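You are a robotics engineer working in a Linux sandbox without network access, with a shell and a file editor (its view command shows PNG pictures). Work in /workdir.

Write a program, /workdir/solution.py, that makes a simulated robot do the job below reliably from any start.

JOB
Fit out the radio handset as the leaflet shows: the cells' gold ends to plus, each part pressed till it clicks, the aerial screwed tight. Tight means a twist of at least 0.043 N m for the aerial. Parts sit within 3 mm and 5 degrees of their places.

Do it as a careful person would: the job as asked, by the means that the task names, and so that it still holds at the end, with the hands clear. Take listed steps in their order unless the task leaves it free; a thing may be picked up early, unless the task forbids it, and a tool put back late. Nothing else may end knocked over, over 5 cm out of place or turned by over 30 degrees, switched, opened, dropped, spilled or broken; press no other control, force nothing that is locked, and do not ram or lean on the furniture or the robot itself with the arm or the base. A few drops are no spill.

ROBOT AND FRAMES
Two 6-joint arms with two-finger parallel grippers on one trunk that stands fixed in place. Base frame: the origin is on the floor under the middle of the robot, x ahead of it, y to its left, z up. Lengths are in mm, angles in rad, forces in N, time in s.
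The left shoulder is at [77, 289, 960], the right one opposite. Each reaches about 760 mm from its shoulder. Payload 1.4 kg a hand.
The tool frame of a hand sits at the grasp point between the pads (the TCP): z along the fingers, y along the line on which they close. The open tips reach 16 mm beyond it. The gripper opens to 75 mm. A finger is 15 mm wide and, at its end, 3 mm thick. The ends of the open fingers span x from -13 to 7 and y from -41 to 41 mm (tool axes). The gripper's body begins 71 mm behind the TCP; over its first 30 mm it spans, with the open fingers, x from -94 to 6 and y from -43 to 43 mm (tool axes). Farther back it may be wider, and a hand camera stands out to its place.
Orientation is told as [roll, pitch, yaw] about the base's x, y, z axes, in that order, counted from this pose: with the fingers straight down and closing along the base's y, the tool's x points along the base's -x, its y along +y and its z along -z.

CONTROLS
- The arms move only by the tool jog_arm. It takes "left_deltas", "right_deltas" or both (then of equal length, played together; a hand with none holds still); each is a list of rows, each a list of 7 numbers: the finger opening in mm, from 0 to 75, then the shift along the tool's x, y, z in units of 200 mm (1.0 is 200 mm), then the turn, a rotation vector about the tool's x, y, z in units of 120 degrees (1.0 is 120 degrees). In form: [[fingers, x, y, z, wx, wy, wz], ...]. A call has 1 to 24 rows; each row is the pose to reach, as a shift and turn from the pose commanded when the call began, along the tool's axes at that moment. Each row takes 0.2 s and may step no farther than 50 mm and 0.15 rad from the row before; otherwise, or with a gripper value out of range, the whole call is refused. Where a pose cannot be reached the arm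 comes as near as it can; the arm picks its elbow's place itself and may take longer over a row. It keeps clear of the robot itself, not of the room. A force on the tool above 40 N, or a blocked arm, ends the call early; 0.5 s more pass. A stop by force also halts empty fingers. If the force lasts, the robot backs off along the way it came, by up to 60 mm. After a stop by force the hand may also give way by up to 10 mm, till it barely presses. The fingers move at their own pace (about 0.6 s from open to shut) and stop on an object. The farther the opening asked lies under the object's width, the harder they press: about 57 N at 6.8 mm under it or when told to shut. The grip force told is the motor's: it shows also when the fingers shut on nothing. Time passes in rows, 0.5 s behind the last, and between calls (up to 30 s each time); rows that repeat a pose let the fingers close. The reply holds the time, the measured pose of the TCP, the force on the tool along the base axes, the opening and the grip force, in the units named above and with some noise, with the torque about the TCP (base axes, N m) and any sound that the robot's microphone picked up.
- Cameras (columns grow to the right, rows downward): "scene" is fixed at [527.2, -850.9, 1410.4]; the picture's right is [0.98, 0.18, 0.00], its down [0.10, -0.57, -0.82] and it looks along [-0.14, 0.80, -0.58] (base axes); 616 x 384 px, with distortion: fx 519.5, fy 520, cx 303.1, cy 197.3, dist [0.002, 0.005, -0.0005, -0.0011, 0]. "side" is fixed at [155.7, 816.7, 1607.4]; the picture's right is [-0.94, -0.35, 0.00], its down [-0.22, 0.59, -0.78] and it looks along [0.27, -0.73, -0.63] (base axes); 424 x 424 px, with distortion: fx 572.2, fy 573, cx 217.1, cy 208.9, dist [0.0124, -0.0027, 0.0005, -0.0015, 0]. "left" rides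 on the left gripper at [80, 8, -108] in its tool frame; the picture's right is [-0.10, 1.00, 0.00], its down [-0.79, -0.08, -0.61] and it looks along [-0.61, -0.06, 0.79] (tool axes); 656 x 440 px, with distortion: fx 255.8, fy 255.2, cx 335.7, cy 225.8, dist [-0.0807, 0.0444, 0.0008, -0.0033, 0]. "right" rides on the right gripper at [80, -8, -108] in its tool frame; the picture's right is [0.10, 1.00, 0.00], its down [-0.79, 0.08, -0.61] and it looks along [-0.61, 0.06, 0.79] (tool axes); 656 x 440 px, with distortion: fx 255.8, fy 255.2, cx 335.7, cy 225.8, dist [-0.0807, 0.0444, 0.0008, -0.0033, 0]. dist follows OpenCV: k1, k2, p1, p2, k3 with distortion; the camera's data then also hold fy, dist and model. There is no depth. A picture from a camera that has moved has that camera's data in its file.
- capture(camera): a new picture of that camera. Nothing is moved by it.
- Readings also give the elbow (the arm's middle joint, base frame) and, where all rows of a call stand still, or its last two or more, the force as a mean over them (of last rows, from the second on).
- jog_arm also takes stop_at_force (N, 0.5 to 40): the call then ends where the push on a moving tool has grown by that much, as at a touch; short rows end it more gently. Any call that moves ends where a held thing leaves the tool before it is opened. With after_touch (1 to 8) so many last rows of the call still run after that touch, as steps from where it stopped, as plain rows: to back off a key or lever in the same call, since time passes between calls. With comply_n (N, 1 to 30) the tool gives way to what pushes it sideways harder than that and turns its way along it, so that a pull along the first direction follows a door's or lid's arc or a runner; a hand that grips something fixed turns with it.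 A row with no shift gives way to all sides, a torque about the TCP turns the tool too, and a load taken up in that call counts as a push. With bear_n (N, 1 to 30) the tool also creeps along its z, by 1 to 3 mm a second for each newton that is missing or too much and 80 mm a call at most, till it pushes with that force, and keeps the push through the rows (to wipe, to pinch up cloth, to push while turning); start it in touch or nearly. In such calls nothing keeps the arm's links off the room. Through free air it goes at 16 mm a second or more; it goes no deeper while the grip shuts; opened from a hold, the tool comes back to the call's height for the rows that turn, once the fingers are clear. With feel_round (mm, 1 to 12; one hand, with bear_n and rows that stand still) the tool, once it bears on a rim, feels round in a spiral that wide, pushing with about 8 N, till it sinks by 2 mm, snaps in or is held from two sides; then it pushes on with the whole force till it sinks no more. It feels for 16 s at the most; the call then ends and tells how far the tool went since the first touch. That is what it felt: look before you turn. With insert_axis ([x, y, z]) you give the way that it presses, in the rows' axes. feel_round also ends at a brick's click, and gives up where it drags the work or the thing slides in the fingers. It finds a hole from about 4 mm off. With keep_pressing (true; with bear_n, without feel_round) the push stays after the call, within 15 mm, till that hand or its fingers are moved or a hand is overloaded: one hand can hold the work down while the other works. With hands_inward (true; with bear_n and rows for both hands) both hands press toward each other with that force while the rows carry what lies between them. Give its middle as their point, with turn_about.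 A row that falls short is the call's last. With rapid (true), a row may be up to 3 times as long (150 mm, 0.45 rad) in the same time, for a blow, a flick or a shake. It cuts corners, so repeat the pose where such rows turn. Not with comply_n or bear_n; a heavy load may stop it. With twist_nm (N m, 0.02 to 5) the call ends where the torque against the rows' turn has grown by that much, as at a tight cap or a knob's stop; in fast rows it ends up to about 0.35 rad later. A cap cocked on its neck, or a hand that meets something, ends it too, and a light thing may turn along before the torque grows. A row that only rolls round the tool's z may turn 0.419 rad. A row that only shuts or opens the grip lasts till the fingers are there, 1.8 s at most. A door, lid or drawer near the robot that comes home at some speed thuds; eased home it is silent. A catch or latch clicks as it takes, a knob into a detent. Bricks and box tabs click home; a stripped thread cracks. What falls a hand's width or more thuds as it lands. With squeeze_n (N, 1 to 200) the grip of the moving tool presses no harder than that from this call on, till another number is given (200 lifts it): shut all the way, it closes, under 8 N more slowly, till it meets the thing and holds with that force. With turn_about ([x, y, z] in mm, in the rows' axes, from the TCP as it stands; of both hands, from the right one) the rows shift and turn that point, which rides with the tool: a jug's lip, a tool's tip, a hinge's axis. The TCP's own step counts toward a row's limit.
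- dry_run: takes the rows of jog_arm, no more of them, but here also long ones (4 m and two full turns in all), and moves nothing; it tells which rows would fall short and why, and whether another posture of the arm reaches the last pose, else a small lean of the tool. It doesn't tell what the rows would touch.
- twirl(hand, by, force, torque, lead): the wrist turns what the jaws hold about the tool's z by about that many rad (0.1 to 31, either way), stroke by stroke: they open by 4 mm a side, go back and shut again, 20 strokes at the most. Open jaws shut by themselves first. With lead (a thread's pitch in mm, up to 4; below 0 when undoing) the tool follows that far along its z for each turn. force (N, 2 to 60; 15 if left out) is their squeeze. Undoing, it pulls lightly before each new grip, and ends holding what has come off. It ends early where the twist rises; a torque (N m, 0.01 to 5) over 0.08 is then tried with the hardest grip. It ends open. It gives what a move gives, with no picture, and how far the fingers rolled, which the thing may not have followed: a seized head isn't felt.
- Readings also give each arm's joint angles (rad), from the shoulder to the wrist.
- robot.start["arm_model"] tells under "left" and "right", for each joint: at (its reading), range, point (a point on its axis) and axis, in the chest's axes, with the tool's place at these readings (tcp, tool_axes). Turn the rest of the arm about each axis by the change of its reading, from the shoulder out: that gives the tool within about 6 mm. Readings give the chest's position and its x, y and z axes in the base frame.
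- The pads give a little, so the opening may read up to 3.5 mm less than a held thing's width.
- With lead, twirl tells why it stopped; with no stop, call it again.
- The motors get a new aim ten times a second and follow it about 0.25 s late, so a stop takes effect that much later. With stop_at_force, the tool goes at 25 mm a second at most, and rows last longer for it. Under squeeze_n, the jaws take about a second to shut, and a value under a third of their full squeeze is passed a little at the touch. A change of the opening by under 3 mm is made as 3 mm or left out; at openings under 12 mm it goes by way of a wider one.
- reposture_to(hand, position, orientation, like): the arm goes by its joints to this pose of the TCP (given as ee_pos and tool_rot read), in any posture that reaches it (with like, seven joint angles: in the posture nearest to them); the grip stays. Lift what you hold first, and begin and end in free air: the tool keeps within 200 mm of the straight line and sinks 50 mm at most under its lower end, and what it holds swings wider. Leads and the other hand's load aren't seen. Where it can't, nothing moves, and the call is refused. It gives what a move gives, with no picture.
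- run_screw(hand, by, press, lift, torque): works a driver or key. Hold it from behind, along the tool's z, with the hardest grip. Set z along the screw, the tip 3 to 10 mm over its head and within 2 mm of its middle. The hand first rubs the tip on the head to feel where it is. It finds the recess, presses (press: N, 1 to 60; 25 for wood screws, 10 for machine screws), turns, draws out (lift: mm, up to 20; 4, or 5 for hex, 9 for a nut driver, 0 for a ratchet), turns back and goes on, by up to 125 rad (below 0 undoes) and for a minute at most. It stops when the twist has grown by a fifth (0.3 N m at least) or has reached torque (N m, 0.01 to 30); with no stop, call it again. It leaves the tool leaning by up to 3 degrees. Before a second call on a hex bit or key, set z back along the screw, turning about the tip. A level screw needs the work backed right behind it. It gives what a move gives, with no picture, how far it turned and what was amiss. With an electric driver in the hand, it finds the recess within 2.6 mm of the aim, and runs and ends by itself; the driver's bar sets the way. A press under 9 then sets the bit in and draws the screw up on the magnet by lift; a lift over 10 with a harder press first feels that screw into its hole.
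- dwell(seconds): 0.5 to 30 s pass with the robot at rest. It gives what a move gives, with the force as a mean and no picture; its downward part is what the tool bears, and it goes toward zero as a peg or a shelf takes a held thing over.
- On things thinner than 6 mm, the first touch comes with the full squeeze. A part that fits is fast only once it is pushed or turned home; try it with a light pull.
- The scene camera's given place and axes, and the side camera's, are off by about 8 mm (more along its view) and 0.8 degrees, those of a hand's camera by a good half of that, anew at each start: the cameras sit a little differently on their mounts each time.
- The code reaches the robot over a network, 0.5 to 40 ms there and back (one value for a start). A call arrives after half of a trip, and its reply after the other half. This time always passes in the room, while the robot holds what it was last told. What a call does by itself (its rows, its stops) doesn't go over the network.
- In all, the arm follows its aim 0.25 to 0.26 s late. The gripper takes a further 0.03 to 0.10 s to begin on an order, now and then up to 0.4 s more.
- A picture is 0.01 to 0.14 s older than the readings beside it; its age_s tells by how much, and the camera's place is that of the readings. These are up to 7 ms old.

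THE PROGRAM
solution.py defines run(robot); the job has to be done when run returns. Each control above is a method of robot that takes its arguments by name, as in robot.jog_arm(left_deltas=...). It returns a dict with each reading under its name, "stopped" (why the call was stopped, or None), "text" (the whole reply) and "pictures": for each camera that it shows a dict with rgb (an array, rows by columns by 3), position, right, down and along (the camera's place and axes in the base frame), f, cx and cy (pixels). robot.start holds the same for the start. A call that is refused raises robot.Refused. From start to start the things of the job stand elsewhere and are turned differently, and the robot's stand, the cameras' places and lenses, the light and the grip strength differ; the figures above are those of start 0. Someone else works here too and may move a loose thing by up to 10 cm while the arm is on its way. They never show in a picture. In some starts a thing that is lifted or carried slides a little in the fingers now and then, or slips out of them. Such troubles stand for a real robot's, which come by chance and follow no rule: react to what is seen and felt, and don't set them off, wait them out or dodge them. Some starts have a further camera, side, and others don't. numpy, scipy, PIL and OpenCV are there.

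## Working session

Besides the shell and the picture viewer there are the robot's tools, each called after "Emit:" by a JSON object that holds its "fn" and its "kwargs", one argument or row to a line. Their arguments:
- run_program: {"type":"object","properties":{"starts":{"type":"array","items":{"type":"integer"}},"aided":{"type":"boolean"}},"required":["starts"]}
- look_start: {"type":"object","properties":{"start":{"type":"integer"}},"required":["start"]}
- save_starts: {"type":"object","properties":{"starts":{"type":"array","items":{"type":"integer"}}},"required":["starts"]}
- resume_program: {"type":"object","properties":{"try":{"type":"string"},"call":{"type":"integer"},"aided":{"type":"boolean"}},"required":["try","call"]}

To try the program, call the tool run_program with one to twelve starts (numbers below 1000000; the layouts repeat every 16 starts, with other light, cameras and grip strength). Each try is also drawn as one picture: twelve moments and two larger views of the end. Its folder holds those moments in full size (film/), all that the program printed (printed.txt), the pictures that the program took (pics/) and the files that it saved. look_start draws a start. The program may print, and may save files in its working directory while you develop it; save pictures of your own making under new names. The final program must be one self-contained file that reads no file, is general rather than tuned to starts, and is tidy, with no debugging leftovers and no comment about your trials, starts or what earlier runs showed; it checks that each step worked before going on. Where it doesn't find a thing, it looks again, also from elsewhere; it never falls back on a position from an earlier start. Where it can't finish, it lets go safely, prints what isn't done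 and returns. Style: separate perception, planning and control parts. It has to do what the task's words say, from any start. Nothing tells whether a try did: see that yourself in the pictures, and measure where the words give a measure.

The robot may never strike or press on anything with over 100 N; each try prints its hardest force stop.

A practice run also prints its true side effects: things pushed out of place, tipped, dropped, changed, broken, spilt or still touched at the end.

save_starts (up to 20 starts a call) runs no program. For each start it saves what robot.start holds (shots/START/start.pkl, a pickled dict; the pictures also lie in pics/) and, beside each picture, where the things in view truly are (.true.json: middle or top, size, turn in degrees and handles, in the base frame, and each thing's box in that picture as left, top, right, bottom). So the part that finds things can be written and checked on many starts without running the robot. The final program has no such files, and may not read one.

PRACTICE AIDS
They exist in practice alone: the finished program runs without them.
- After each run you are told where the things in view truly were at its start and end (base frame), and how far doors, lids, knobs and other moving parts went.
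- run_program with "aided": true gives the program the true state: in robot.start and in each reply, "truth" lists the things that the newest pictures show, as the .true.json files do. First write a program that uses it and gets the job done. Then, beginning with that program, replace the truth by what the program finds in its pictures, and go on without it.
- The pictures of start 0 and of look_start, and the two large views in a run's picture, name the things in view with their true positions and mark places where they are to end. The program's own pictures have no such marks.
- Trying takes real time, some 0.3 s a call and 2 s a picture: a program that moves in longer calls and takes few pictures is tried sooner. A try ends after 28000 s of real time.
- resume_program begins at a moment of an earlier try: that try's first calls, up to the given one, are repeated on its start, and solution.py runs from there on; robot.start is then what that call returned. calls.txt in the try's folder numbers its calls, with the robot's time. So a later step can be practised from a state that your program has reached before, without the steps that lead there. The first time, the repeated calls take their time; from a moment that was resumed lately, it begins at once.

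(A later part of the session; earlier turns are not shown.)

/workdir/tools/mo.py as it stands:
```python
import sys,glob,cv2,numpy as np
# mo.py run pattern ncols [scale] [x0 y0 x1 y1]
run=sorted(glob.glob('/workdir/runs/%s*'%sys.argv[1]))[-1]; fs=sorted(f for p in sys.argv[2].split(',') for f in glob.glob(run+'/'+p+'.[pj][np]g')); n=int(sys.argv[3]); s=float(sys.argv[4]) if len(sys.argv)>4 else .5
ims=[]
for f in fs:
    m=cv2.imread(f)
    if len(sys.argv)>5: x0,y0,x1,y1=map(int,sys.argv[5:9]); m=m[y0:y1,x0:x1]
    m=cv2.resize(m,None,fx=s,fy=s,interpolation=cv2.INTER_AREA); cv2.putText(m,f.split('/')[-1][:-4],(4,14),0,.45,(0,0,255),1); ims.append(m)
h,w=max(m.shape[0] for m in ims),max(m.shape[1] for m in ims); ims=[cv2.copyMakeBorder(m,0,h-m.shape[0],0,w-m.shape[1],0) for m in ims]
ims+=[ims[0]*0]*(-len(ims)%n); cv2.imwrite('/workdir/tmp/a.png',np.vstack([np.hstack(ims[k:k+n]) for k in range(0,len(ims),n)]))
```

Emit:
{"fn": "run_program", "kwargs": {
  "starts": [218,219,220,221,222,223,226,227,228,230]
}}

```text
start 218: the program ran to its end; ended at 1156 s after 557 calls; force stops 0; side effects: none; picture: runs/053_start218/film.png
truly, at the start (base frame, mm): radio handset middle [516.0, -98.0, 767.0], turned 137.0 degrees; green cell middle [513.0, -336.0, 747.0], turned -165.0 degrees; green cell middle [636.0, -264.0, 747.0], turned 52.0 degrees; cell cover middle [511.0, 108.0, 752.0], turned -116.0 degrees; crystal middle [587.0, 43.0, 744.0], turned 63.0 degrees; red stick knob middle [393.0, 60.0, 750.0], turned -17.0 degrees; blue stick knob middle [421.0, 126.0, 750.0], turned 66.0 degrees; aerial middle [541.0, -274.0, 798.0], turned -97.0 degrees; yellow two-by-two sloped brick middle [455.0, -515.0, 752.0], turned 87.0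 degrees; black two-by-two sloped brick middle [455.0, -425.0, 752.0], turned 94.0 degrees; red two-by-two sloped brick middle [530.0, -515.0, 752.0], turned 92.0 degrees; black two-by-two sloped brick middle [530.0, -425.0, 752.0], turned 97.0 degrees; toy wheel middle [535.0, -611.0, 754.0], turned to 0.0 degrees (shut 0.0, open 360.0); cell holder middle [489.0, -267.0, 750.0], turned -97.0 degrees; dark grey wheeled base middle [575.0, -660.0, 758.0], turned -90.0 degrees; grey two-by-four building plate middle [605.0, -515.0, 745.0], turned -82.0 degrees
truly, at the end (base frame, mm): radio handset middle [517.0, -98.0, 767.0], turned 138.0 degrees; green cell middle [521.0, -94.0, 781.0], turned 137.0 degrees; green cell middle [541.0, -71.0, 781.0], turned 136.0 degrees; cell cover middle [531.0, -83.0, 782.0], turned 138.0 degrees; crystal middle [519.0, -155.0, 782.0], turned -42.0 degrees; red stick knob middle [567.0, -132.0, 794.0], turned -44.0 degrees; blue stick knob middle [477.0, -52.0, 794.0], turned 0.0 degrees; aerial middle [490.0, -128.0, 825.0], turned -26.0 degrees; black two-by-two sloped brick middle [455.0, -425.0, 752.0], turned 94.0 degrees; cell holder middle [487.0, -266.0, 750.0], turned -97.0 degrees; black two-by-two sloped brick middle [530.0, -425.0, 752.0], turned 97.0 degrees; yellow two-by-two sloped brick middle [455.0, -515.0, 752.0], turned 87.0 degrees
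truly, parts that move: toy wheel turns from 0 (shut) to 360 (open) degrees: 0 at the start, 0 to 0 on the way, 0 at the end
  TROUBLE the first cell is not where it was clock 170.1
  look round 0
  TROUBLE a pose is out of reach clock 447.8
The handset is fitted out.

start 219: the program ran to its end; ended at 1156 s after 555 calls; force stops 0; side effects: none; picture: runs/053_start219/film.png
truly, at the start (base frame, mm): radio handset middle [441.0, 97.0, 767.0], turned 179.0 degrees; green cell middle [506.0, -156.0, 747.0], turned 157.0 degrees; green cell middle [360.0, 11.0, 747.0], turned 141.0 degrees; cell cover middle [573.0, 220.0, 752.0], turned -74.0 degrees; crystal middle [496.0, 194.0, 744.0], turned -125.0 degrees; red stick knob middle [579.0, 89.0, 750.0], turned 128.0 degrees; blue stick knob middle [341.0, -54.0, 750.0], turned 119.0 degrees; aerial middle [546.0, -112.0, 798.0], turned -117.0 degrees; cell holder middle [500.0, -88.0, 750.0], turned -117.0 degrees; black two-by-two sloped brick middle [405.0, -275.0, 752.0], turned 94.0 degrees; black two-by-two sloped brick middle [480.0, -275.0, 752.0], turned 97.0 degrees; yellow two-by-two sloped brick middle [405.0, -365.0, 752.0], turned 87.0 degrees; red two-by-two sloped brick middle [555.0, -275.0, 752.0], turned -90.0 degrees; red two-by-two sloped brick middle [480.0, -365.0, 752.0], turned 92.0 degrees
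truly, at the end (base frame, mm): radio handset middle [442.0, 97.0, 767.0], turned 178.0 degrees; green cell middle [443.0, 133.0, 781.0], turned 177.0 degrees; green cell middle [442.0, 103.0, 781.0], turned -179.0 degrees; cell cover middle [443.0, 118.0, 782.0], turned -2.0 degrees; crystal middle [481.0, 54.0, 782.0], turned -2.0 degrees; red stick knob middle [503.0, 103.0, 794.0], turned 140.0 degrees; blue stick knob middle [383.0, 106.0, 794.0], turned 154.0 degrees; aerial middle [441.0, 57.0, 825.0], turned -43.0 degrees; black two-by-two sloped brick middle [405.0, -275.0, 752.0], turned 94.0 degrees; yellow two-by-two sloped brick middle [405.0, -365.0, 752.0], turned 87.0 degrees; black two-by-two sloped brick middle [480.0, -275.0, 752.0], turned 97.0 degrees; red two-by-two sloped brick middle [480.0, -365.0, 752.0], turned 92.0 degrees; toy wheel middle [485.0, -461.0, 754.0], turned to 0.0 degrees (shut 0.0, open 360.0); red two-by-two sloped brick middle [555.0, -275.0, 752.0], turned -90.0 degrees; grey two-by-four building plate middle [555.0, -365.0, 745.0], turned -82.0 degrees; dark grey wheeled base middle [525.0, -510.0, 758.0], turned -90.0 degrees
truly, parts that move: toy wheel turns from 0 (shut) to 360 (open) degrees: 0 at the start, 0 to 0 on the way, 0 at the end
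  TROUBLE the left arm stopped: stopped in row 6 (left hand): the held thing left the tool; the commanded pose is now the measured one clock 199.0
  look round 0
The handset is fitted out.

start 220: the program ran to its end; ended at 2018 s after 984 calls; force stops 0; side effects: none; picture: runs/053_start220/film.png
truly, at the start (base frame, mm): radio handset middle [345.0, 84.0, 767.0], turned -147.0 degrees; green cell middle [466.0, -95.0, 747.0], turned 112.0 degrees; green cell middle [300.0, -202.0, 747.0], turned -60.0 degrees; cell cover middle [521.0, 26.0, 752.0], turned -53.0 degrees; crystal middle [550.0, 187.0, 744.0], turned -166.0 degrees; red stick knob middle [538.0, 143.0, 750.0], turned 30.0 degrees; blue stick knob middle [620.0, 81.0, 750.0], turned 153.0 degrees; aerial middle [293.0, -89.0, 798.0], turned -137.0 degrees; cell holder middle [257.0, -51.0, 750.0], turned -137.0 degrees; black two-by-two sloped brick middle [127.0, -163.0, 752.0], turned 49.0 degrees; black two-by-two sloped brick middle [180.0, -216.0, 752.0], turned 52.0 degrees; red two-by-two sloped brick middle [233.0, -269.0, 752.0], turned -135.0 degrees; red two-by-two sloped brick middle [117.0, -279.0, 752.0], turned 47.0 degrees; grey two-by-four building plate middle [170.0, -332.0, 745.0], turned -127.0 degrees; leaflet middle [614.0, -150.0, 873.0], turned -137.0 degrees
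truly, at the end (base frame, mm): radio handset middle [344.0, 84.0, 767.0], turned -147.0 degrees; green cell middle [324.0, 114.0, 781.0], turned -149.0 degrees; green cell middle [341.0, 89.0, 781.0], turned -148.0 degrees; cell cover middle [332.0, 101.0, 782.0], turned 34.0 degrees; crystal middle [400.0, 72.0, 782.0], turned 33.0 degrees; red stick knob middle [390.0, 124.0, 794.0], turned -46.0 degrees; blue stick knob middle [282.0, 95.0, 780.0], turned -106.0 degrees; aerial middle [293.0, -89.0, 798.0], turned -137.0 degrees; red two-by-two sloped brick middle [233.0, -269.0, 752.0], turned -135.0 degrees; grey two-by-four building plate middle [170.0, -332.0, 745.0], turned -127.0 degrees; black two-by-two sloped brick middle [180.0, -216.0, 752.0], turned 52.0 degrees; leaflet middle [201.0, -568.0, 873.0], turned -135.0 degrees; red two-by-two sloped brick middle [117.0, -279.0, 752.0], turned 47.0 degrees; black two-by-two sloped brick middle [127.0, -163.0, 752.0], turned 49.0 degrees; leaflet middle [614.0, -150.0, 873.0], turned -137.0 degrees; cell holder middle [257.0, -51.0, 750.0], turned -137.0 degrees
truly, parts that move: toy wheel turns from 0 (shut) to 360 (open) degrees: 0 at the start, 0 to 0 on the way, 0 at the end
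  TROUBLE: takes it out again
  TROUBLE the fingers did not close squarely on the blue knob clock 809.6
  look round 0
  TROUBLE the blue knob cannot be gripped where it lies clock 855.1
  look round 1
  TROUBLE the blue knob cannot be gripped where it lies clock 1003.9
  look round 2
  TROUBLE the fingers did not close squarely on the blue knob clock 1215.2
  look round 3
  TROUBLE the blue knob cannot be gripped where it lies clock 1371.6
  look round 4
  TROUBLE the blue knob cannot be gripped where it lies clock 1529.9
  look round 5
  TROUBLE the blue knob cannot be gripped where it lies clock 1691.2
  look round 6
  TROUBLE the blue knob cannot be gripped where it lies clock 1847.8
  look round 7
Stopped: the blue knob cannot be gripped where it lies
Not fitted: blue knob, aerial

start 221: the program ran to its end; ended at 1115 s after 551 calls; force stops 0; side effects: none; picture: runs/053_start221/film.png
truly, at the start (base frame, mm): radio handset middle [455.0, 110.0, 767.0], turned -90.0 degrees; green cell middle [595.0, -16.0, 747.0], turned 80.0 degrees; green cell middle [382.0, -3.0, 747.0], turned -161.0 degrees; cell cover middle [575.0, 86.0, 752.0], turned -170.0 degrees; crystal middle [347.0, 275.0, 744.0], turned 98.0 degrees; red stick knob middle [498.0, 254.0, 750.0], turned -41.0 degrees; blue stick knob middle [342.0, 68.0, 750.0], turned -90.0 degrees; aerial middle [514.0, -124.0, 798.0], turned -112.0 degrees; yellow two-by-two sloped brick middle [405.0, -315.0, 752.0], turned 87.0 degrees; toy wheel middle [485.0, -411.0, 754.0], turned to 0.0 degrees (shut 0.0, open 360.0); red two-by-two sloped brick middle [480.0, -315.0, 752.0], turned 92.0 degrees; black two-by-two sloped brick middle [405.0, -225.0, 752.0], turned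 94.0 degrees; toy wheel middle [485.0, -509.0, 754.0], turned to 0.0 degrees (shut 0.0, open 360.0); dark grey wheeled base middle [525.0, -460.0, 758.0], turned -90.0 degrees; black two-by-two sloped brick middle [480.0, -225.0, 752.0], turned 97.0 degrees; toy wheel middle [565.0, -411.0, 754.0], turned to 0.0 degrees (shut 0.0, open 360.0)
truly, at the end (base frame, mm): radio handset middle [452.0, 104.0, 767.0], turned -91.0 degrees; green cell middle [416.0, 104.0, 781.0], turned -91.0 degrees; green cell middle [446.0, 104.0, 781.0], turned -90.0 degrees; cell cover middle [431.0, 104.0, 782.0], turned 89.0 degrees; crystal middle [494.0, 143.0, 782.0], turned 89.0 degrees; red stick knob middle [446.0, 164.0, 794.0], turned -52.0 degrees; blue stick knob middle [443.0, 44.0, 794.0], turned -135.0 degrees; aerial middle [492.0, 103.0, 825.0], turned -71.0 degrees; yellow two-by-two sloped brick middle [405.0, -315.0, 752.0], turned 87.0 degrees; black two-by-two sloped brick middle [405.0, -225.0, 752.0], turned 94.0 degrees; red two-by-two sloped brick middle [480.0, -315.0, 752.0], turned 92.0 degrees; black two-by-two sloped brick middle [480.0, -225.0, 752.0], turned 97.0 degrees; toy wheel middle [485.0, -411.0, 754.0], turned to 0.0 degrees (shut 0.0, open 360.0); dark grey wheeled base middle [525.0, -460.0, 758.0], turned -90.0 degrees; grey two-by-four building plate middle [555.0, -315.0, 745.0], turned -82.0 degrees; red two-by-two sloped brick middle [555.0, -225.0, 752.0], turned -90.0 degrees
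truly, parts that move: toy wheel turns from 0 (shut) to 360 (open) degrees: 0 at the start, 0 to 0 on the way, 0 at the end; toy wheel turns from 0 (shut) to 360 (open) degrees: 0 at the start, 0 to 0 on the way, 0 at the end; toy wheel turns from 0 (shut) to 360 (open) degrees: 0 at the start, 0 to 0 on the way, 0 at the end; toy wheel turns from 0 (shut) to 360 (open) degrees: 0 at the start, 0 to 0 on the way, 0 at the end
  TROUBLE a pose is out of reach clock 765.5
The handset is fitted out.

start 222: the program ran to its end; ended at 1143 s after 549 calls; force stops 0; side effects: none; picture: runs/053_start222/film.png
truly, at the start (base frame, mm): radio handset middle [469.0, 9.0, 767.0], turned -80.0 degrees; green cell middle [621.0, -68.0, 747.0], turned 102.0 degrees; green cell middle [625.0, -181.0, 747.0], turned -158.0 degrees; cell cover middle [602.0, 96.0, 752.0], turned 102.0 degrees; crystal middle [368.0, 63.0, 744.0], turned -11.0 degrees; red stick knob middle [533.0, 244.0, 750.0], turned 14.0 degrees; blue stick knob middle [445.0, 133.0, 750.0], turned -122.0 degrees; aerial middle [518.0, -165.0, 798.0], turned -92.0 degrees; cell holder middle [466.0, -163.0, 750.0], turned -92.0 degrees; black two-by-two sloped brick middle [455.0, -325.0, 752.0], turned 94.0 degrees; black two-by-two sloped brick middle [530.0, -325.0, 752.0], turned 97.0 degrees; yellow two-by-two sloped brick middle [455.0, -415.0, 752.0], turned 87.0 degrees; red two-by-two sloped brick middle [605.0, -325.0, 752.0], turned -90.0 degrees; red two-by-two sloped brick middle [530.0, -415.0, 752.0], turned 92.0 degrees
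truly, at the end (base frame, mm): radio handset middle [468.0, 11.0, 767.0], turned -79.0 degrees; green cell middle [462.0, 10.0, 781.0], turned -77.0 degrees; green cell middle [432.0, 4.0, 781.0], turned -79.0 degrees; cell cover middle [447.0, 7.0, 782.0], turned 101.0 degrees; crystal middle [500.0, 58.0, 782.0], turned -79.0 degrees; red stick knob middle [448.0, 68.0, 794.0], turned -35.0 degrees; blue stick knob middle [471.0, -49.0, 794.0], turned 163.0 degrees; aerial middle [507.0, 19.0, 825.0], turned -14.0 degrees; black two-by-two sloped brick middle [455.0, -325.0, 752.0], turned 94.0 degrees; yellow two-by-two sloped brick middle [455.0, -415.0, 752.0], turned 87.0 degrees; black two-by-two sloped brick middle [530.0, -325.0, 752.0], turned 97.0 degrees; cell holder middle [464.0, -164.0, 750.0], turned -92.0 degrees; red two-by-two sloped brick middle [530.0, -415.0, 752.0], turned 92.0 degrees; red two-by-two sloped brick middle [605.0, -325.0, 752.0], turned -90.0 degrees; toy wheel middle [535.0, -511.0, 754.0], turned to 0.0 degrees (shut 0.0, open 360.0)
truly, parts that move: toy wheel turns from 0 (shut) to 360 (open) degrees: 0 at the start, 0 to 0 on the way, 0 at the end
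The handset is fitted out.

start 223: the program ran to its end; ended at 1044 s after 503 calls; force stops 0; side effects: none; picture: runs/053_start223/film.png
truly, at the start (base frame, mm): radio handset middle [540.0, 68.0, 767.0], turned 171.0 degrees; green cell middle [400.0, -134.0, 747.0], turned 150.0 degrees; green cell middle [623.0, -112.0, 747.0], turned -175.0 degrees; cell cover middle [537.0, 215.0, 752.0], turned 58.0 degrees; crystal middle [448.0, 199.0, 744.0], turned 170.0 degrees; red stick knob middle [392.0, 268.0, 750.0], turned -140.0 degrees; blue stick knob middle [406.0, 185.0, 750.0], turned 175.0 degrees; aerial middle [506.0, -57.0, 798.0], turned -79.0 degrees; cell holder middle [455.0, -68.0, 750.0], turned -79.0 degrees; black two-by-two sloped brick middle [455.0, -225.0, 752.0], turned 94.0 degrees; yellow two-by-two sloped brick middle [455.0, -315.0, 752.0], turned 87.0 degrees; black two-by-two sloped brick middle [530.0, -225.0, 752.0], turned 97.0 degrees; red two-by-two sloped brick middle [530.0, -315.0, 752.0], turned 92.0 degrees
truly, at the end (base frame, mm): radio handset middle [541.0, 66.0, 767.0], turned 171.0 degrees; green cell middle [546.0, 101.0, 781.0], turned 173.0 degrees; cell cover middle [544.0, 86.0, 782.0], turned -8.0 degrees; crystal middle [574.0, 19.0, 782.0], turned 174.0 degrees; red stick knob middle [601.0, 65.0, 794.0], turned -88.0 degrees; blue stick knob middle [483.0, 82.0, 794.0], turned -165.0 degrees; aerial middle [535.0, 26.0, 825.0], turned -26.0 degrees; yellow two-by-two sloped brick middle [455.0, -315.0, 752.0], turned 87.0 degrees; black two-by-two sloped brick middle [455.0, -225.0, 752.0], turned 94.0 degrees; red two-by-two sloped brick middle [530.0, -315.0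, 752.0], turned 92.0 degrees; black two-by-two sloped brick middle [530.0, -225.0, 752.0], turned 97.0 degrees; toy wheel middle [535.0, -411.0, 754.0], turned to 0.0 degrees (shut 0.0, open 360.0); dark grey wheeled base middle [575.0, -460.0, 758.0], turned -90.0 degrees; cell holder middle [452.0, -64.0, 750.0], turned -78.0 degrees; toy wheel middle [535.0, -509.0, 754.0], turned to 0.0 degrees (shut 0.0, open 360.0); grey two-by-four building plate middle [605.0, -315.0, 745.0], turned -82.0 degrees
truly, parts that move: toy wheel turns from 0 (shut) to 360 (open) degrees: 0 at the start, 0 to 0 on the way, 0 at the end; toy wheel turns from 0 (shut) to 360 (open) degrees: 0 at the start, 0 to 0 on the way, 0 at the end; toy wheel turns from 0 (shut) to 360 (open) degrees: 0 at the start, 0 to 0 on the way, 0 at the end
The handset is fitted out.

start 226: the program ran to its end; ended at 1228 s after 609 calls; force stops 0; side effects: none; picture: runs/053_start226/film.png
truly, at the start (base frame, mm): radio handset middle [477.0, -79.0, 767.0], turned 149.0 degrees; green cell middle [627.0, 7.0, 747.0], turned -23.0 degrees; green cell middle [354.0, 1.0, 747.0], turned -66.0 degrees; cell cover middle [548.0, 58.0, 752.0], turned -26.0 degrees; crystal middle [421.0, 90.0, 744.0], turned -153.0 degrees; red stick knob middle [446.0, 167.0, 750.0], turned 113.0 degrees; blue stick knob middle [361.0, 63.0, 750.0], turned -59.0 degrees; aerial middle [689.0, -168.0, 798.0], turned -49.0 degrees; cell holder middle [650.0, -203.0, 750.0], turned -49.0 degrees; leaflet middle [735.0, 156.0, 873.0], turned -40.0 degrees
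truly, at the end (base frame, mm): radio handset middle [478.0, -80.0, 767.0], turned 151.0 degrees; green cell middle [495.0, -48.0, 781.0], turned 148.0 degrees; green cell middle [481.0, -75.0, 781.0], turned 150.0 degrees; cell cover middle [488.0, -61.0, 782.0], turned -29.0 degrees; crystal middle [493.0, -135.0, 782.0], turned 152.0 degrees; red stick knob middle [534.0, -102.0, 794.0], turned 82.0 degrees; blue stick knob middle [429.0, -44.0, 794.0], turned -150.0 degrees; aerial middle [459.0, -115.0, 825.0], turned -19.0 degrees
truly, parts that move: toy wheel turns from 0 (shut) to 360 (open) degrees: 0 at the start, 0 to 0 on the way, 0 at the end
  TROUBLE the cover is not where it was clock 382.7
  look round 0
  look round 0
The handset is fitted out.

start 227: the program ran to its end; ended at 1047 s after 511 calls; force stops 0; side effects: none; picture: runs/053_start227/film.png
truly, at the start (base frame, mm): radio handset middle [481.0, 114.0, 767.0], turned 8.0 degrees; green cell middle [631.0, -17.0, 747.0], turned 33.0 degrees; green cell middle [500.0, -134.0, 747.0], turned -143.0 degrees; cell cover middle [609.0, 294.0, 752.0], turned 11.0 degrees; crystal middle [394.0, 237.0, 744.0], turned 71.0 degrees; red stick knob middle [559.0, 220.0, 750.0], turned 79.0 degrees; blue stick knob middle [655.0, 172.0, 750.0], turned 148.0 degrees; aerial middle [523.0, -34.0, 798.0], turned -77.0 degrees; yellow two-by-two sloped brick middle [455.0, -315.0, 752.0], turned 87.0 degrees; toy wheel middle [535.0, -411.0, 754.0], turned to 0.0 degrees (shut 0.0, open 360.0); black two-by-two sloped brick middle [455.0, -225.0, 752.0], turned 94.0 degrees; toy wheel middle [535.0, -509.0, 754.0], turned to 0.0 degrees (shut 0.0, open 360.0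); red two-by-two sloped brick middle [530.0, -315.0, 752.0], turned 92.0 degrees; dark grey wheeled base middle [575.0, -460.0, 758.0], turned -90.0 degrees; black two-by-four brick middle [530.0, -605.0, 752.0], turned -96.0 degrees; black two-by-two sloped brick middle [530.0, -225.0, 752.0], turned 97.0 degrees
truly, at the end (base frame, mm): radio handset middle [485.0, 110.0, 767.0], turned 6.0 degrees; green cell middle [489.0, 74.0, 781.0], turned 5.0 degrees; green cell middle [485.0, 104.0, 782.0], turned 3.0 degrees; cell cover middle [487.0, 89.0, 782.0], turned 7.0 degrees; crystal middle [440.0, 146.0, 782.0], turned -173.0 degrees; red stick knob middle [426.0, 95.0, 794.0], turned 65.0 degrees; blue stick knob middle [545.0, 109.0, 794.0], turned 162.0 degrees; aerial middle [480.0, 150.0, 825.0], turned -18.0 degrees; yellow two-by-two sloped brick middle [455.0, -315.0, 752.0], turned 87.0 degrees; black two-by-two sloped brick middle [455.0, -225.0, 752.0], turned 94.0 degrees; red two-by-two sloped brick middle [530.0, -315.0, 752.0], turned 92.0 degrees; black two-by-two sloped brick middle [530.0, -225.0, 752.0], turned 97.0 degrees; toy wheel middle [535.0, -411.0, 754.0], turned to 0.0 degrees (shut 0.0, open 360.0); dark grey wheeled base middle [575.0, -460.0, 758.0], turned -90.0 degrees; toy wheel middle [535.0, -509.0, 754.0], turned to 0.0 degrees (shut 0.0, open 360.0); grey two-by-four building plate middle [605.0, -315.0, 745.0], turned -82.0 degrees
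truly, parts that move: toy wheel turns from 0 (shut) to 360 (open) degrees: 0 at the start, 0 to 0 on the way, 0 at the end; toy wheel turns from 0 (shut) to 360 (open) degrees: 0 at the start, 0 to 0 on the way, 0 at the end; toy wheel turns from 0 (shut) to 360 (open) degrees: 0 at the start, 0 to 0 on the way, 0 at the end; toy wheel turns from 0 (shut) to 360 (open) degrees: 0 at the start, 0 to 0 on the way, 0 at the end; toy wheel turns from 0 (shut) to 360 (open) degrees: 0 at the start, 0 to 0 on the way, 0 at the end
The handset is fitted out.

start 228: the program ran to its end; ended at 1109 s after 544 calls; force stops 0; side effects: none; picture: runs/053_start228/film.png
truly, at the start (base frame, mm): radio handset middle [479.0, -11.0, 767.0], turned 2.0 degrees; green cell middle [612.0, -224.0, 747.0], turned 29.0 degrees; green cell middle [464.0, -132.0, 747.0], turned -8.0 degrees; cell cover middle [570.0, 140.0, 752.0], turned 147.0 degrees; crystal middle [433.0, 95.0, 744.0], turned 85.0 degrees; red stick knob middle [495.0, 205.0, 750.0], turned 173.0 degrees; blue stick knob middle [660.0, 227.0, 750.0], turned -169.0 degrees; aerial middle [527.0, -192.0, 798.0], turned -97.0 degrees; cell holder middle [475.0, -186.0, 750.0], turned -97.0 degrees; black two-by-two sloped brick middle [455.0, -325.0, 752.0], turned 94.0 degrees; black two-by-two sloped brick middle [530.0, -325.0, 752.0], turned 97.0 degrees; yellow two-by-two sloped brick middle [455.0, -415.0, 752.0], turned 87.0 degrees; red two-by-two sloped brick middle [605.0, -325.0, 752.0], turned -90.0 degrees; red two-by-two sloped brick middle [530.0, -415.0, 752.0], turned 92.0 degrees
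truly, at the end (base frame, mm): radio handset middle [479.0, -12.0, 767.0], turned 2.0 degrees; green cell middle [480.0, -48.0, 781.0], turned 2.0 degrees; green cell middle [479.0, -18.0, 781.0], turned 1.0 degrees; cell cover middle [480.0, -33.0, 782.0], turned -178.0 degrees; crystal middle [438.0, 27.0, 782.0], turned 3.0 degrees; red stick knob middle [419.0, -23.0, 794.0], turned -29.0 degrees; blue stick knob middle [539.0, -18.0, 794.0], turned 159.0 degrees; aerial middle [478.0, 28.0, 825.0], turned -17.0 degrees; black two-by-two sloped brick middle [455.0, -325.0, 752.0], turned 94.0 degrees; yellow two-by-two sloped brick middle [455.0, -415.0, 752.0], turned 87.0 degrees; cell holder middle [474.0, -187.0, 750.0], turned -97.0 degrees; black two-by-two sloped brick middle [530.0, -325.0, 752.0], turned 97.0 degrees; red two-by-two sloped brick middle [530.0, -415.0, 752.0], turned 92.0 degrees; red two-by-two sloped brick middle [605.0, -325.0, 752.0], turned -90.0 degrees; toy wheel middle [535.0, -511.0, 754.0], turned to 0.0 degrees (shut 0.0, open 360.0)
truly, parts that move: toy wheel turns from 0 (shut) to 360 (open) degrees: 0 at the start, 0 to 0 on the way, 0 at the end
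  TROUBLE the cover is not where it was clock 341.5
  look round 0
The handset is fitted out.

start 230: the program ran to its end; ended at 1264 s after 623 calls; force stops 0; side effects: none; picture: runs/053_start230/film.png
truly, at the start (base frame, mm): radio handset middle [530.0, 129.0, 767.0], turned 90.0 degrees; green cell middle [696.0, -34.0, 747.0], turned -13.0 degrees; green cell middle [519.0, -234.0, 747.0], turned 137.0 degrees; cell cover middle [680.0, 84.0, 752.0], turned 71.0 degrees; crystal middle [442.0, 65.0, 744.0], turned -10.0 degrees; red stick knob middle [435.0, 198.0, 750.0], turned 172.0 degrees; blue stick knob middle [491.0, -165.0, 750.0], turned 108.0 degrees; aerial middle [591.0, -49.0, 798.0], turned -81.0 degrees; cell holder middle [539.0, -57.0, 750.0], turned -81.0 degrees; black two-by-two sloped brick middle [505.0, -325.0, 752.0], turned 94.0 degrees; black two-by-two sloped brick middle [580.0, -325.0, 752.0], turned 97.0 degrees; yellow two-by-two sloped brick middle [505.0, -415.0, 752.0], turned 87.0 degrees; red two-by-two sloped brick middle [580.0, -415.0, 752.0], turned 92.0 degrees
truly, at the end (base frame, mm): radio handset middle [518.0, 116.0, 767.0], turned 102.0 degrees; green cell middle [553.0, 123.0, 781.0], turned 100.0 degrees; green cell middle [524.0, 117.0, 781.0], turned 103.0 degrees; cell cover middle [539.0, 120.0, 782.0], turned 102.0 degrees; crystal middle [486.0, 68.0, 782.0], turned -79.0 degrees; red stick knob middle [539.0, 59.0, 794.0], turned -162.0 degrees; blue stick knob middle [514.0, 176.0, 794.0], turned 128.0 degrees; aerial middle [479.0, 107.0, 825.0], turned -5.0 degrees; black two-by-two sloped brick middle [505.0, -325.0, 752.0], turned 94.0 degrees; yellow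 two-by-two sloped brick middle [505.0, -415.0, 752.0], turned 87.0 degrees; black two-by-two sloped brick middle [580.0, -325.0, 752.0], turned 97.0 degrees; red two-by-two sloped brick middle [580.0, -415.0, 752.0], turned 92.0 degrees
truly, parts that move: toy wheel turns from 0 (shut) to 360 (open) degrees: 0 at the start, 0 to 0 on the way, 0 at the end
  TROUBLE the first cell is not where it was clock 191.8
  look round 0
The handset is fitted out.
```

```bash
cd /workdir && grep -v 'path\|fits\|stroke' runs/053_start220/log.txt | cut -c1-170 | awk '/\[d/{printf "%s ",$1; next}{print}' | awk '/take blue/{f=1} f' | head -130
```

```text
  take blue knob left cost 2.3 lean 30 skew 0.0 opening 38 [620.3  83.3 749.7]
[d035]     part [9.0 3.0 0.1 0.0 0.0 1.9]
[d036]     part [ 3.3 -0.7  0.4  0.0 -0.0 -0.1]
[d037]     part [ 1.0  1.9  0.2  0.0 -0.0 -1.1]
[d038]     part [-0.2 -0.2  0.2  0.0 -0.0 -0.3]
    width 16.7 of 17.5 [-0.5  1.2  1.0 -0.0 -0.1 -0.2]
[d039]     held False [ 0.1 -0.4 -0.4] [ 0.1 -0.0 -0.1] w 16.7
  @330 
  deliver blue knob seat lean 30 [289.6  59.5 809.5] cost 1
[d040]     held False [ 0.0 -0.1  0.0] [ 0.0 -0.1  0.0] w 16.7
    handset moved [ 0.1 -0.1  0.8  0.0 -0.2  0.1]
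[d041]     held False [-0.0 -0.0 -0.0] [ 0.0  0.0 -0.0] w 16.7
    handset moved [ 0.7 -0.7 -1.0 -0.1 -0.1 -0.1]
        trim [-1.2 -0.8] 6.6 [3, 4]
        trim [-0.4  0.1] 7.0 [3, 4]
        trim [ 0.3 -0.4] 6.6 [3, 4]
        trim [-1.0  1.2] 7.3 [3, 4]
        trim [-1.0 -0.2] 6.8 [3, 4]
        trim [0.6 0.1] 6.9 [3, 4]
        trim [-0.7  0.7] 7.1 [3, 4]
        trim [0.6 0.7] 6.8 [3, 4]
        trim [1.1 0.2] 6.4 [3, 4]
        trim [0.4 0.4] 6.4 [3, 4]
    trimmed [-0.2  3.3 16.3] [-0.1  0.1 -0.2] [-1.1  1.0  0.5] w 16.7 
    lowered [ 1.8 -1.9  5.6] [-2.0 -0.5 -0.2] [-2.1  1.3  1.7] w 16.7 
    sunk [ 2.0 -2.5  4.2] [-2.1 -0.5 -0.3] [-1.7  3.1 11.1] w 16.7 
    try [0.0 0.0] sight [0.8 0.6] height 4.2
    10 [ 1.7 -3.6  4.1] [-2.3 -0.4 -0.2] [-1.3  1.8 11.6] w 16.7 
    16 [ 2.6 -4.2  2.9] [-2.5 -0.4 -0.4] [ 0.6  1.4 18.0] w 16.7 
    22 [ 4.6 -7.0  1.4] [-3.0 -0.6 -0.6] [ 0.1  1.3 21.6] w 16.7 
    28 [  5.1 -10.3  -2.4] [-3.9 -0.8 -0.5] [-0.3  0.1 25.5] w 16.7 
  @357 
  poke blue knob left 0.0 lean 0
    handset moved [-1.6  1.1  1.8  0.2  0.2  0.0]
        trim [-0.5  1.4] 9.5 [3, 4]
        trim [-0.7  1.2] 9.6 [3, 4]
        trim [-0.2 -0.0] 9.9 [3, 4]
    8 [ 2.0  1.5 -9.0] [-1.0 -0.1  2.6] 
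  @369 
  poke blue knob left 0.0 lean 0
    handset moved [ 0.3 -0.9 -0.2 -0.3  0.1  0.0]
        trim [0.0 0.2] 9.5 [3, 4]
    8 [ -0.1   5.7 -10.0] [0.5 0.1 1.5] 
  @381 
  poke blue knob left -0.0 lean 0
    handset moved [ 1.6 -0.2 -0.8  0.0 -0.2 -0.2]
        trim [-1.6 -0.3] 10.3 [3, 4]
        trim [-0.2  0.7] 10.6 [3, 4]
        trim [ 0.0 -0.3] 10.6 [3, 4]
    8 [-2.9 -1.5 -8.8] [0.2 0.7 2.3] 
  @393 
  poke blue knob left 0.0 lean 0
    handset moved [-0.7  0.1 -0.1  0.0 -0.1  0.0]
        trim [0.7 0.3] 9.9 [3, 4]
        trim [-0.1 -0.2] 9.8 [3, 4]
    8 [-2.5 -3.1 -9.0] [0.5 1.0 1.7] 
  @405 
  TROUBLE: takes it out again
  @405 
  take blue knob left cost 1.0 lean 0 skew 0.0 opening 38 [288.1  57.7 799.7]
[d042]     part None
[d043]     part None
[d044]     part None
[d045]     part None
    width 0.0 of 17.5 [ 0.1  0.3  1.8  0.2 -0.1 -0.1]
  TROUBLE the fingers did not close squarely on the blue knob clock 809.6
  @421 
  look round 0
  found blue knob [280.4  95.1 779.6] tilt 179 0.76
  found aerial [291.6 -89.1 798.1] tilt 0 0.99
  @450 
  TROUBLE the blue knob cannot be gripped where it lies clock 855.1
  @452 
  look round 1
  found blue knob [280.2  95.7 779.3] tilt 179 0.63
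  found aerial [291.9 -88.9 798.0] tilt 0 0.99
  @522 
  TROUBLE the blue knob cannot be gripped where it lies clock 1003.9
  @524 
  look round 2
  found blue knob [279.7  96.1 778.2] tilt 3 0.71
  found aerial [291.6 -88.9 798.2] tilt 0 0.99
  @595 
  take blue knob left cost 1.2 lean -5 skew 0.0 opening 38 [279.7  96.1 778.2]
[d046]     part [ 0.4 -1.9 -0.0  0.0  0.0  4.4]
   STOP [[999, 260, 2223, 616, 1635, -1581], [999, 275, 2225, 599, 1635, -1567], [998, 288, 2226, 584, 1635, -1554], [998, 300, 2226, 570, 1635, -1542], [997, 311, 2225, 
   STOP [[1012, 294, 2208, 576, 1659, -1535], [1023, 330, 2198, 544, 1679, -1487], [1023, 330, 2198, 544, 1679, -1487], [1012, 311, 2215, 555, 1659, -1504], [1007, 323, 2
[d047]     part [-0.2  0.4 -0.0 -0.0  0.0  0.3]
   STOP [[1013, 301, 2210, 560, 1664, -1496], [1021, 295, 2204, 573, 1670, -1483], [1021, 295, 2204, 573, 1670, -1483], [1012, 311, 2215, 555, 1659, -1498], [1005, 325, 2
   STOP [[1002, 329, 2226, 521, 1641, -1518], [1019, 290, 2204, 558, 1671, -1487], [1019, 290, 2204, 558, 1671, -1487], [1012, 311, 2215, 555, 1659, -1498], [1005, 325, 2
   STOP [[997, 350, 2234, 514, 1632, -1528], [1014, 328, 2216, 547, 1655, -1504], [1014, 328, 2216, 547, 1655, -1504], [1012, 311, 2215, 555, 1659, -1498], [1004, 326, 22
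[d048]     part [ 0.3 -0.1 -0.0 -0.0 -0.0  0.0]
   STOP [[1015, 307, 2211, 564, 1666, -1489], [1007, 330, 2223, 545, 1649, -1507], [1007, 330, 2223, 545, 1649, -1507], [1011, 312, 2214, 556, 1659, -1498], [1002, 328, 2
   STOP [[991, 349, 2238, 511, 1627, -1532], [1007, 322, 2221, 546, 1650, -1507], [1007, 322, 2221, 546, 1650, -1507], [1011, 312, 2214, 556, 1659, -1498], [1002, 328, 22
[d049]     part [-0.2  0.0 -0.0  0.0  0.0  0.5]
    width 0.0 of 17.5 [  2.2  -0.8 -26.7  -0.7   2.7  -1.4]
  TROUBLE the fingers did not close squarely on the blue knob clock 1215.2
  @624 
  look round 3
  found blue knob [280.0  95.7 779.4] tilt 179 0.64
  found aerial [291.3 -89.4 798.1] tilt 0 0.97
  @694 
  TROUBLE the blue knob cannot be gripped where it lies clock 1371.6
  @696 
  look round 4
  found blue knob [280.3  95.9 779.3] tilt 180 0.61
  found aerial [291.3 -89.2 798.1] tilt 0 0.94
  @765 
  TROUBLE the blue knob cannot be gripped where it lies clock 1529.9
  @767 
  look round 5
  found blue knob [280.2  95.7 778.9] tilt 179 0.62
  found aerial [291.6 -89.3 798.1] tilt 0 0.99
  @838 
  TROUBLE the blue knob cannot be gripped where it lies clock 1691.2
  @840 
  look round 6
  found blue knob [280.4  96.0 778.9] tilt 179 0.58
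  found aerial [291.8 -88.8 797.8] tilt 0 0.96
  @910 
  TROUBLE the blue knob cannot be gripped where it lies clock 1847.8
  @912 
  look round 7
  found blue knob [280.7  95.7 778.9] tilt 180 0.65
  found aerial [291.6 -89.1 797.7] tilt 0 0.98
Stopped: the blue knob cannot be gripped where it lies
Not fitted: blue knob, aerial
```

```bash
cd /workdir && grep STOP runs/053_start220/log.txt | sed 's/.*\]\] //' | cut -c1-420 | head -3; ls runs/053_start220/pics | grep png | sed -n '75,100p' | tr '\n' ' '; grep -n capture runs/053_start220/calls.txt | awk -F: '$1>325 && $1<410'; python3 tools/mo.py 053_start220 'd040*,d041*,d042*,d047*' 2 0.7 250 100 1100 700
```

```text
[ 1001.7   257.9  2217.0   608.3  1638.4 -1583.2] {'left hand out of reach, approached as far as the arm can': "row 3 (row 3: the arm would meet the robot's body; short by 4.0 mm and 0.017 rad)"}
[ 1013.3   315.8  2217.2   549.3  1657.3 -1506.8] {'left hand out of reach, approached as far as the arm can': "row 6 (row 6: the arm would meet the robot's body; short by 3.0 mm and 0.0 rad)"}
[ 1009.7   306.8  2212.8   561.9  1658.9 -1500.4] {'left hand out of reach, approached as far as the arm can': "row 5 (row 5: the arm would meet the robot's body; short by 5.0 mm and 0.017 rad)"}
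265_left.png 268_left.png 271_left.png 281_left.png 287_left.png 291_left.png 293_left.png 295_left.png 299_left.png 314_left.png 320_left.png 323_left.png 326_left.png 329_left.png 337_left.png 341_left.png 356_left.png 362_left.png 367_left.png 371_left.png 374_left.png 377_left.png 382_left.png 406_left.png 418_left.png 431_left.png 327:327 646.9 s capture
330:330 650.4 s capture
333:333 657.6 s capture
338:338 667.3 s capture
360:360 709.6 s capture
372:372 730.3 s capture
384:384 750.2 s capture
396:396 770.2 s capture
408:408 794.2 s capture
```

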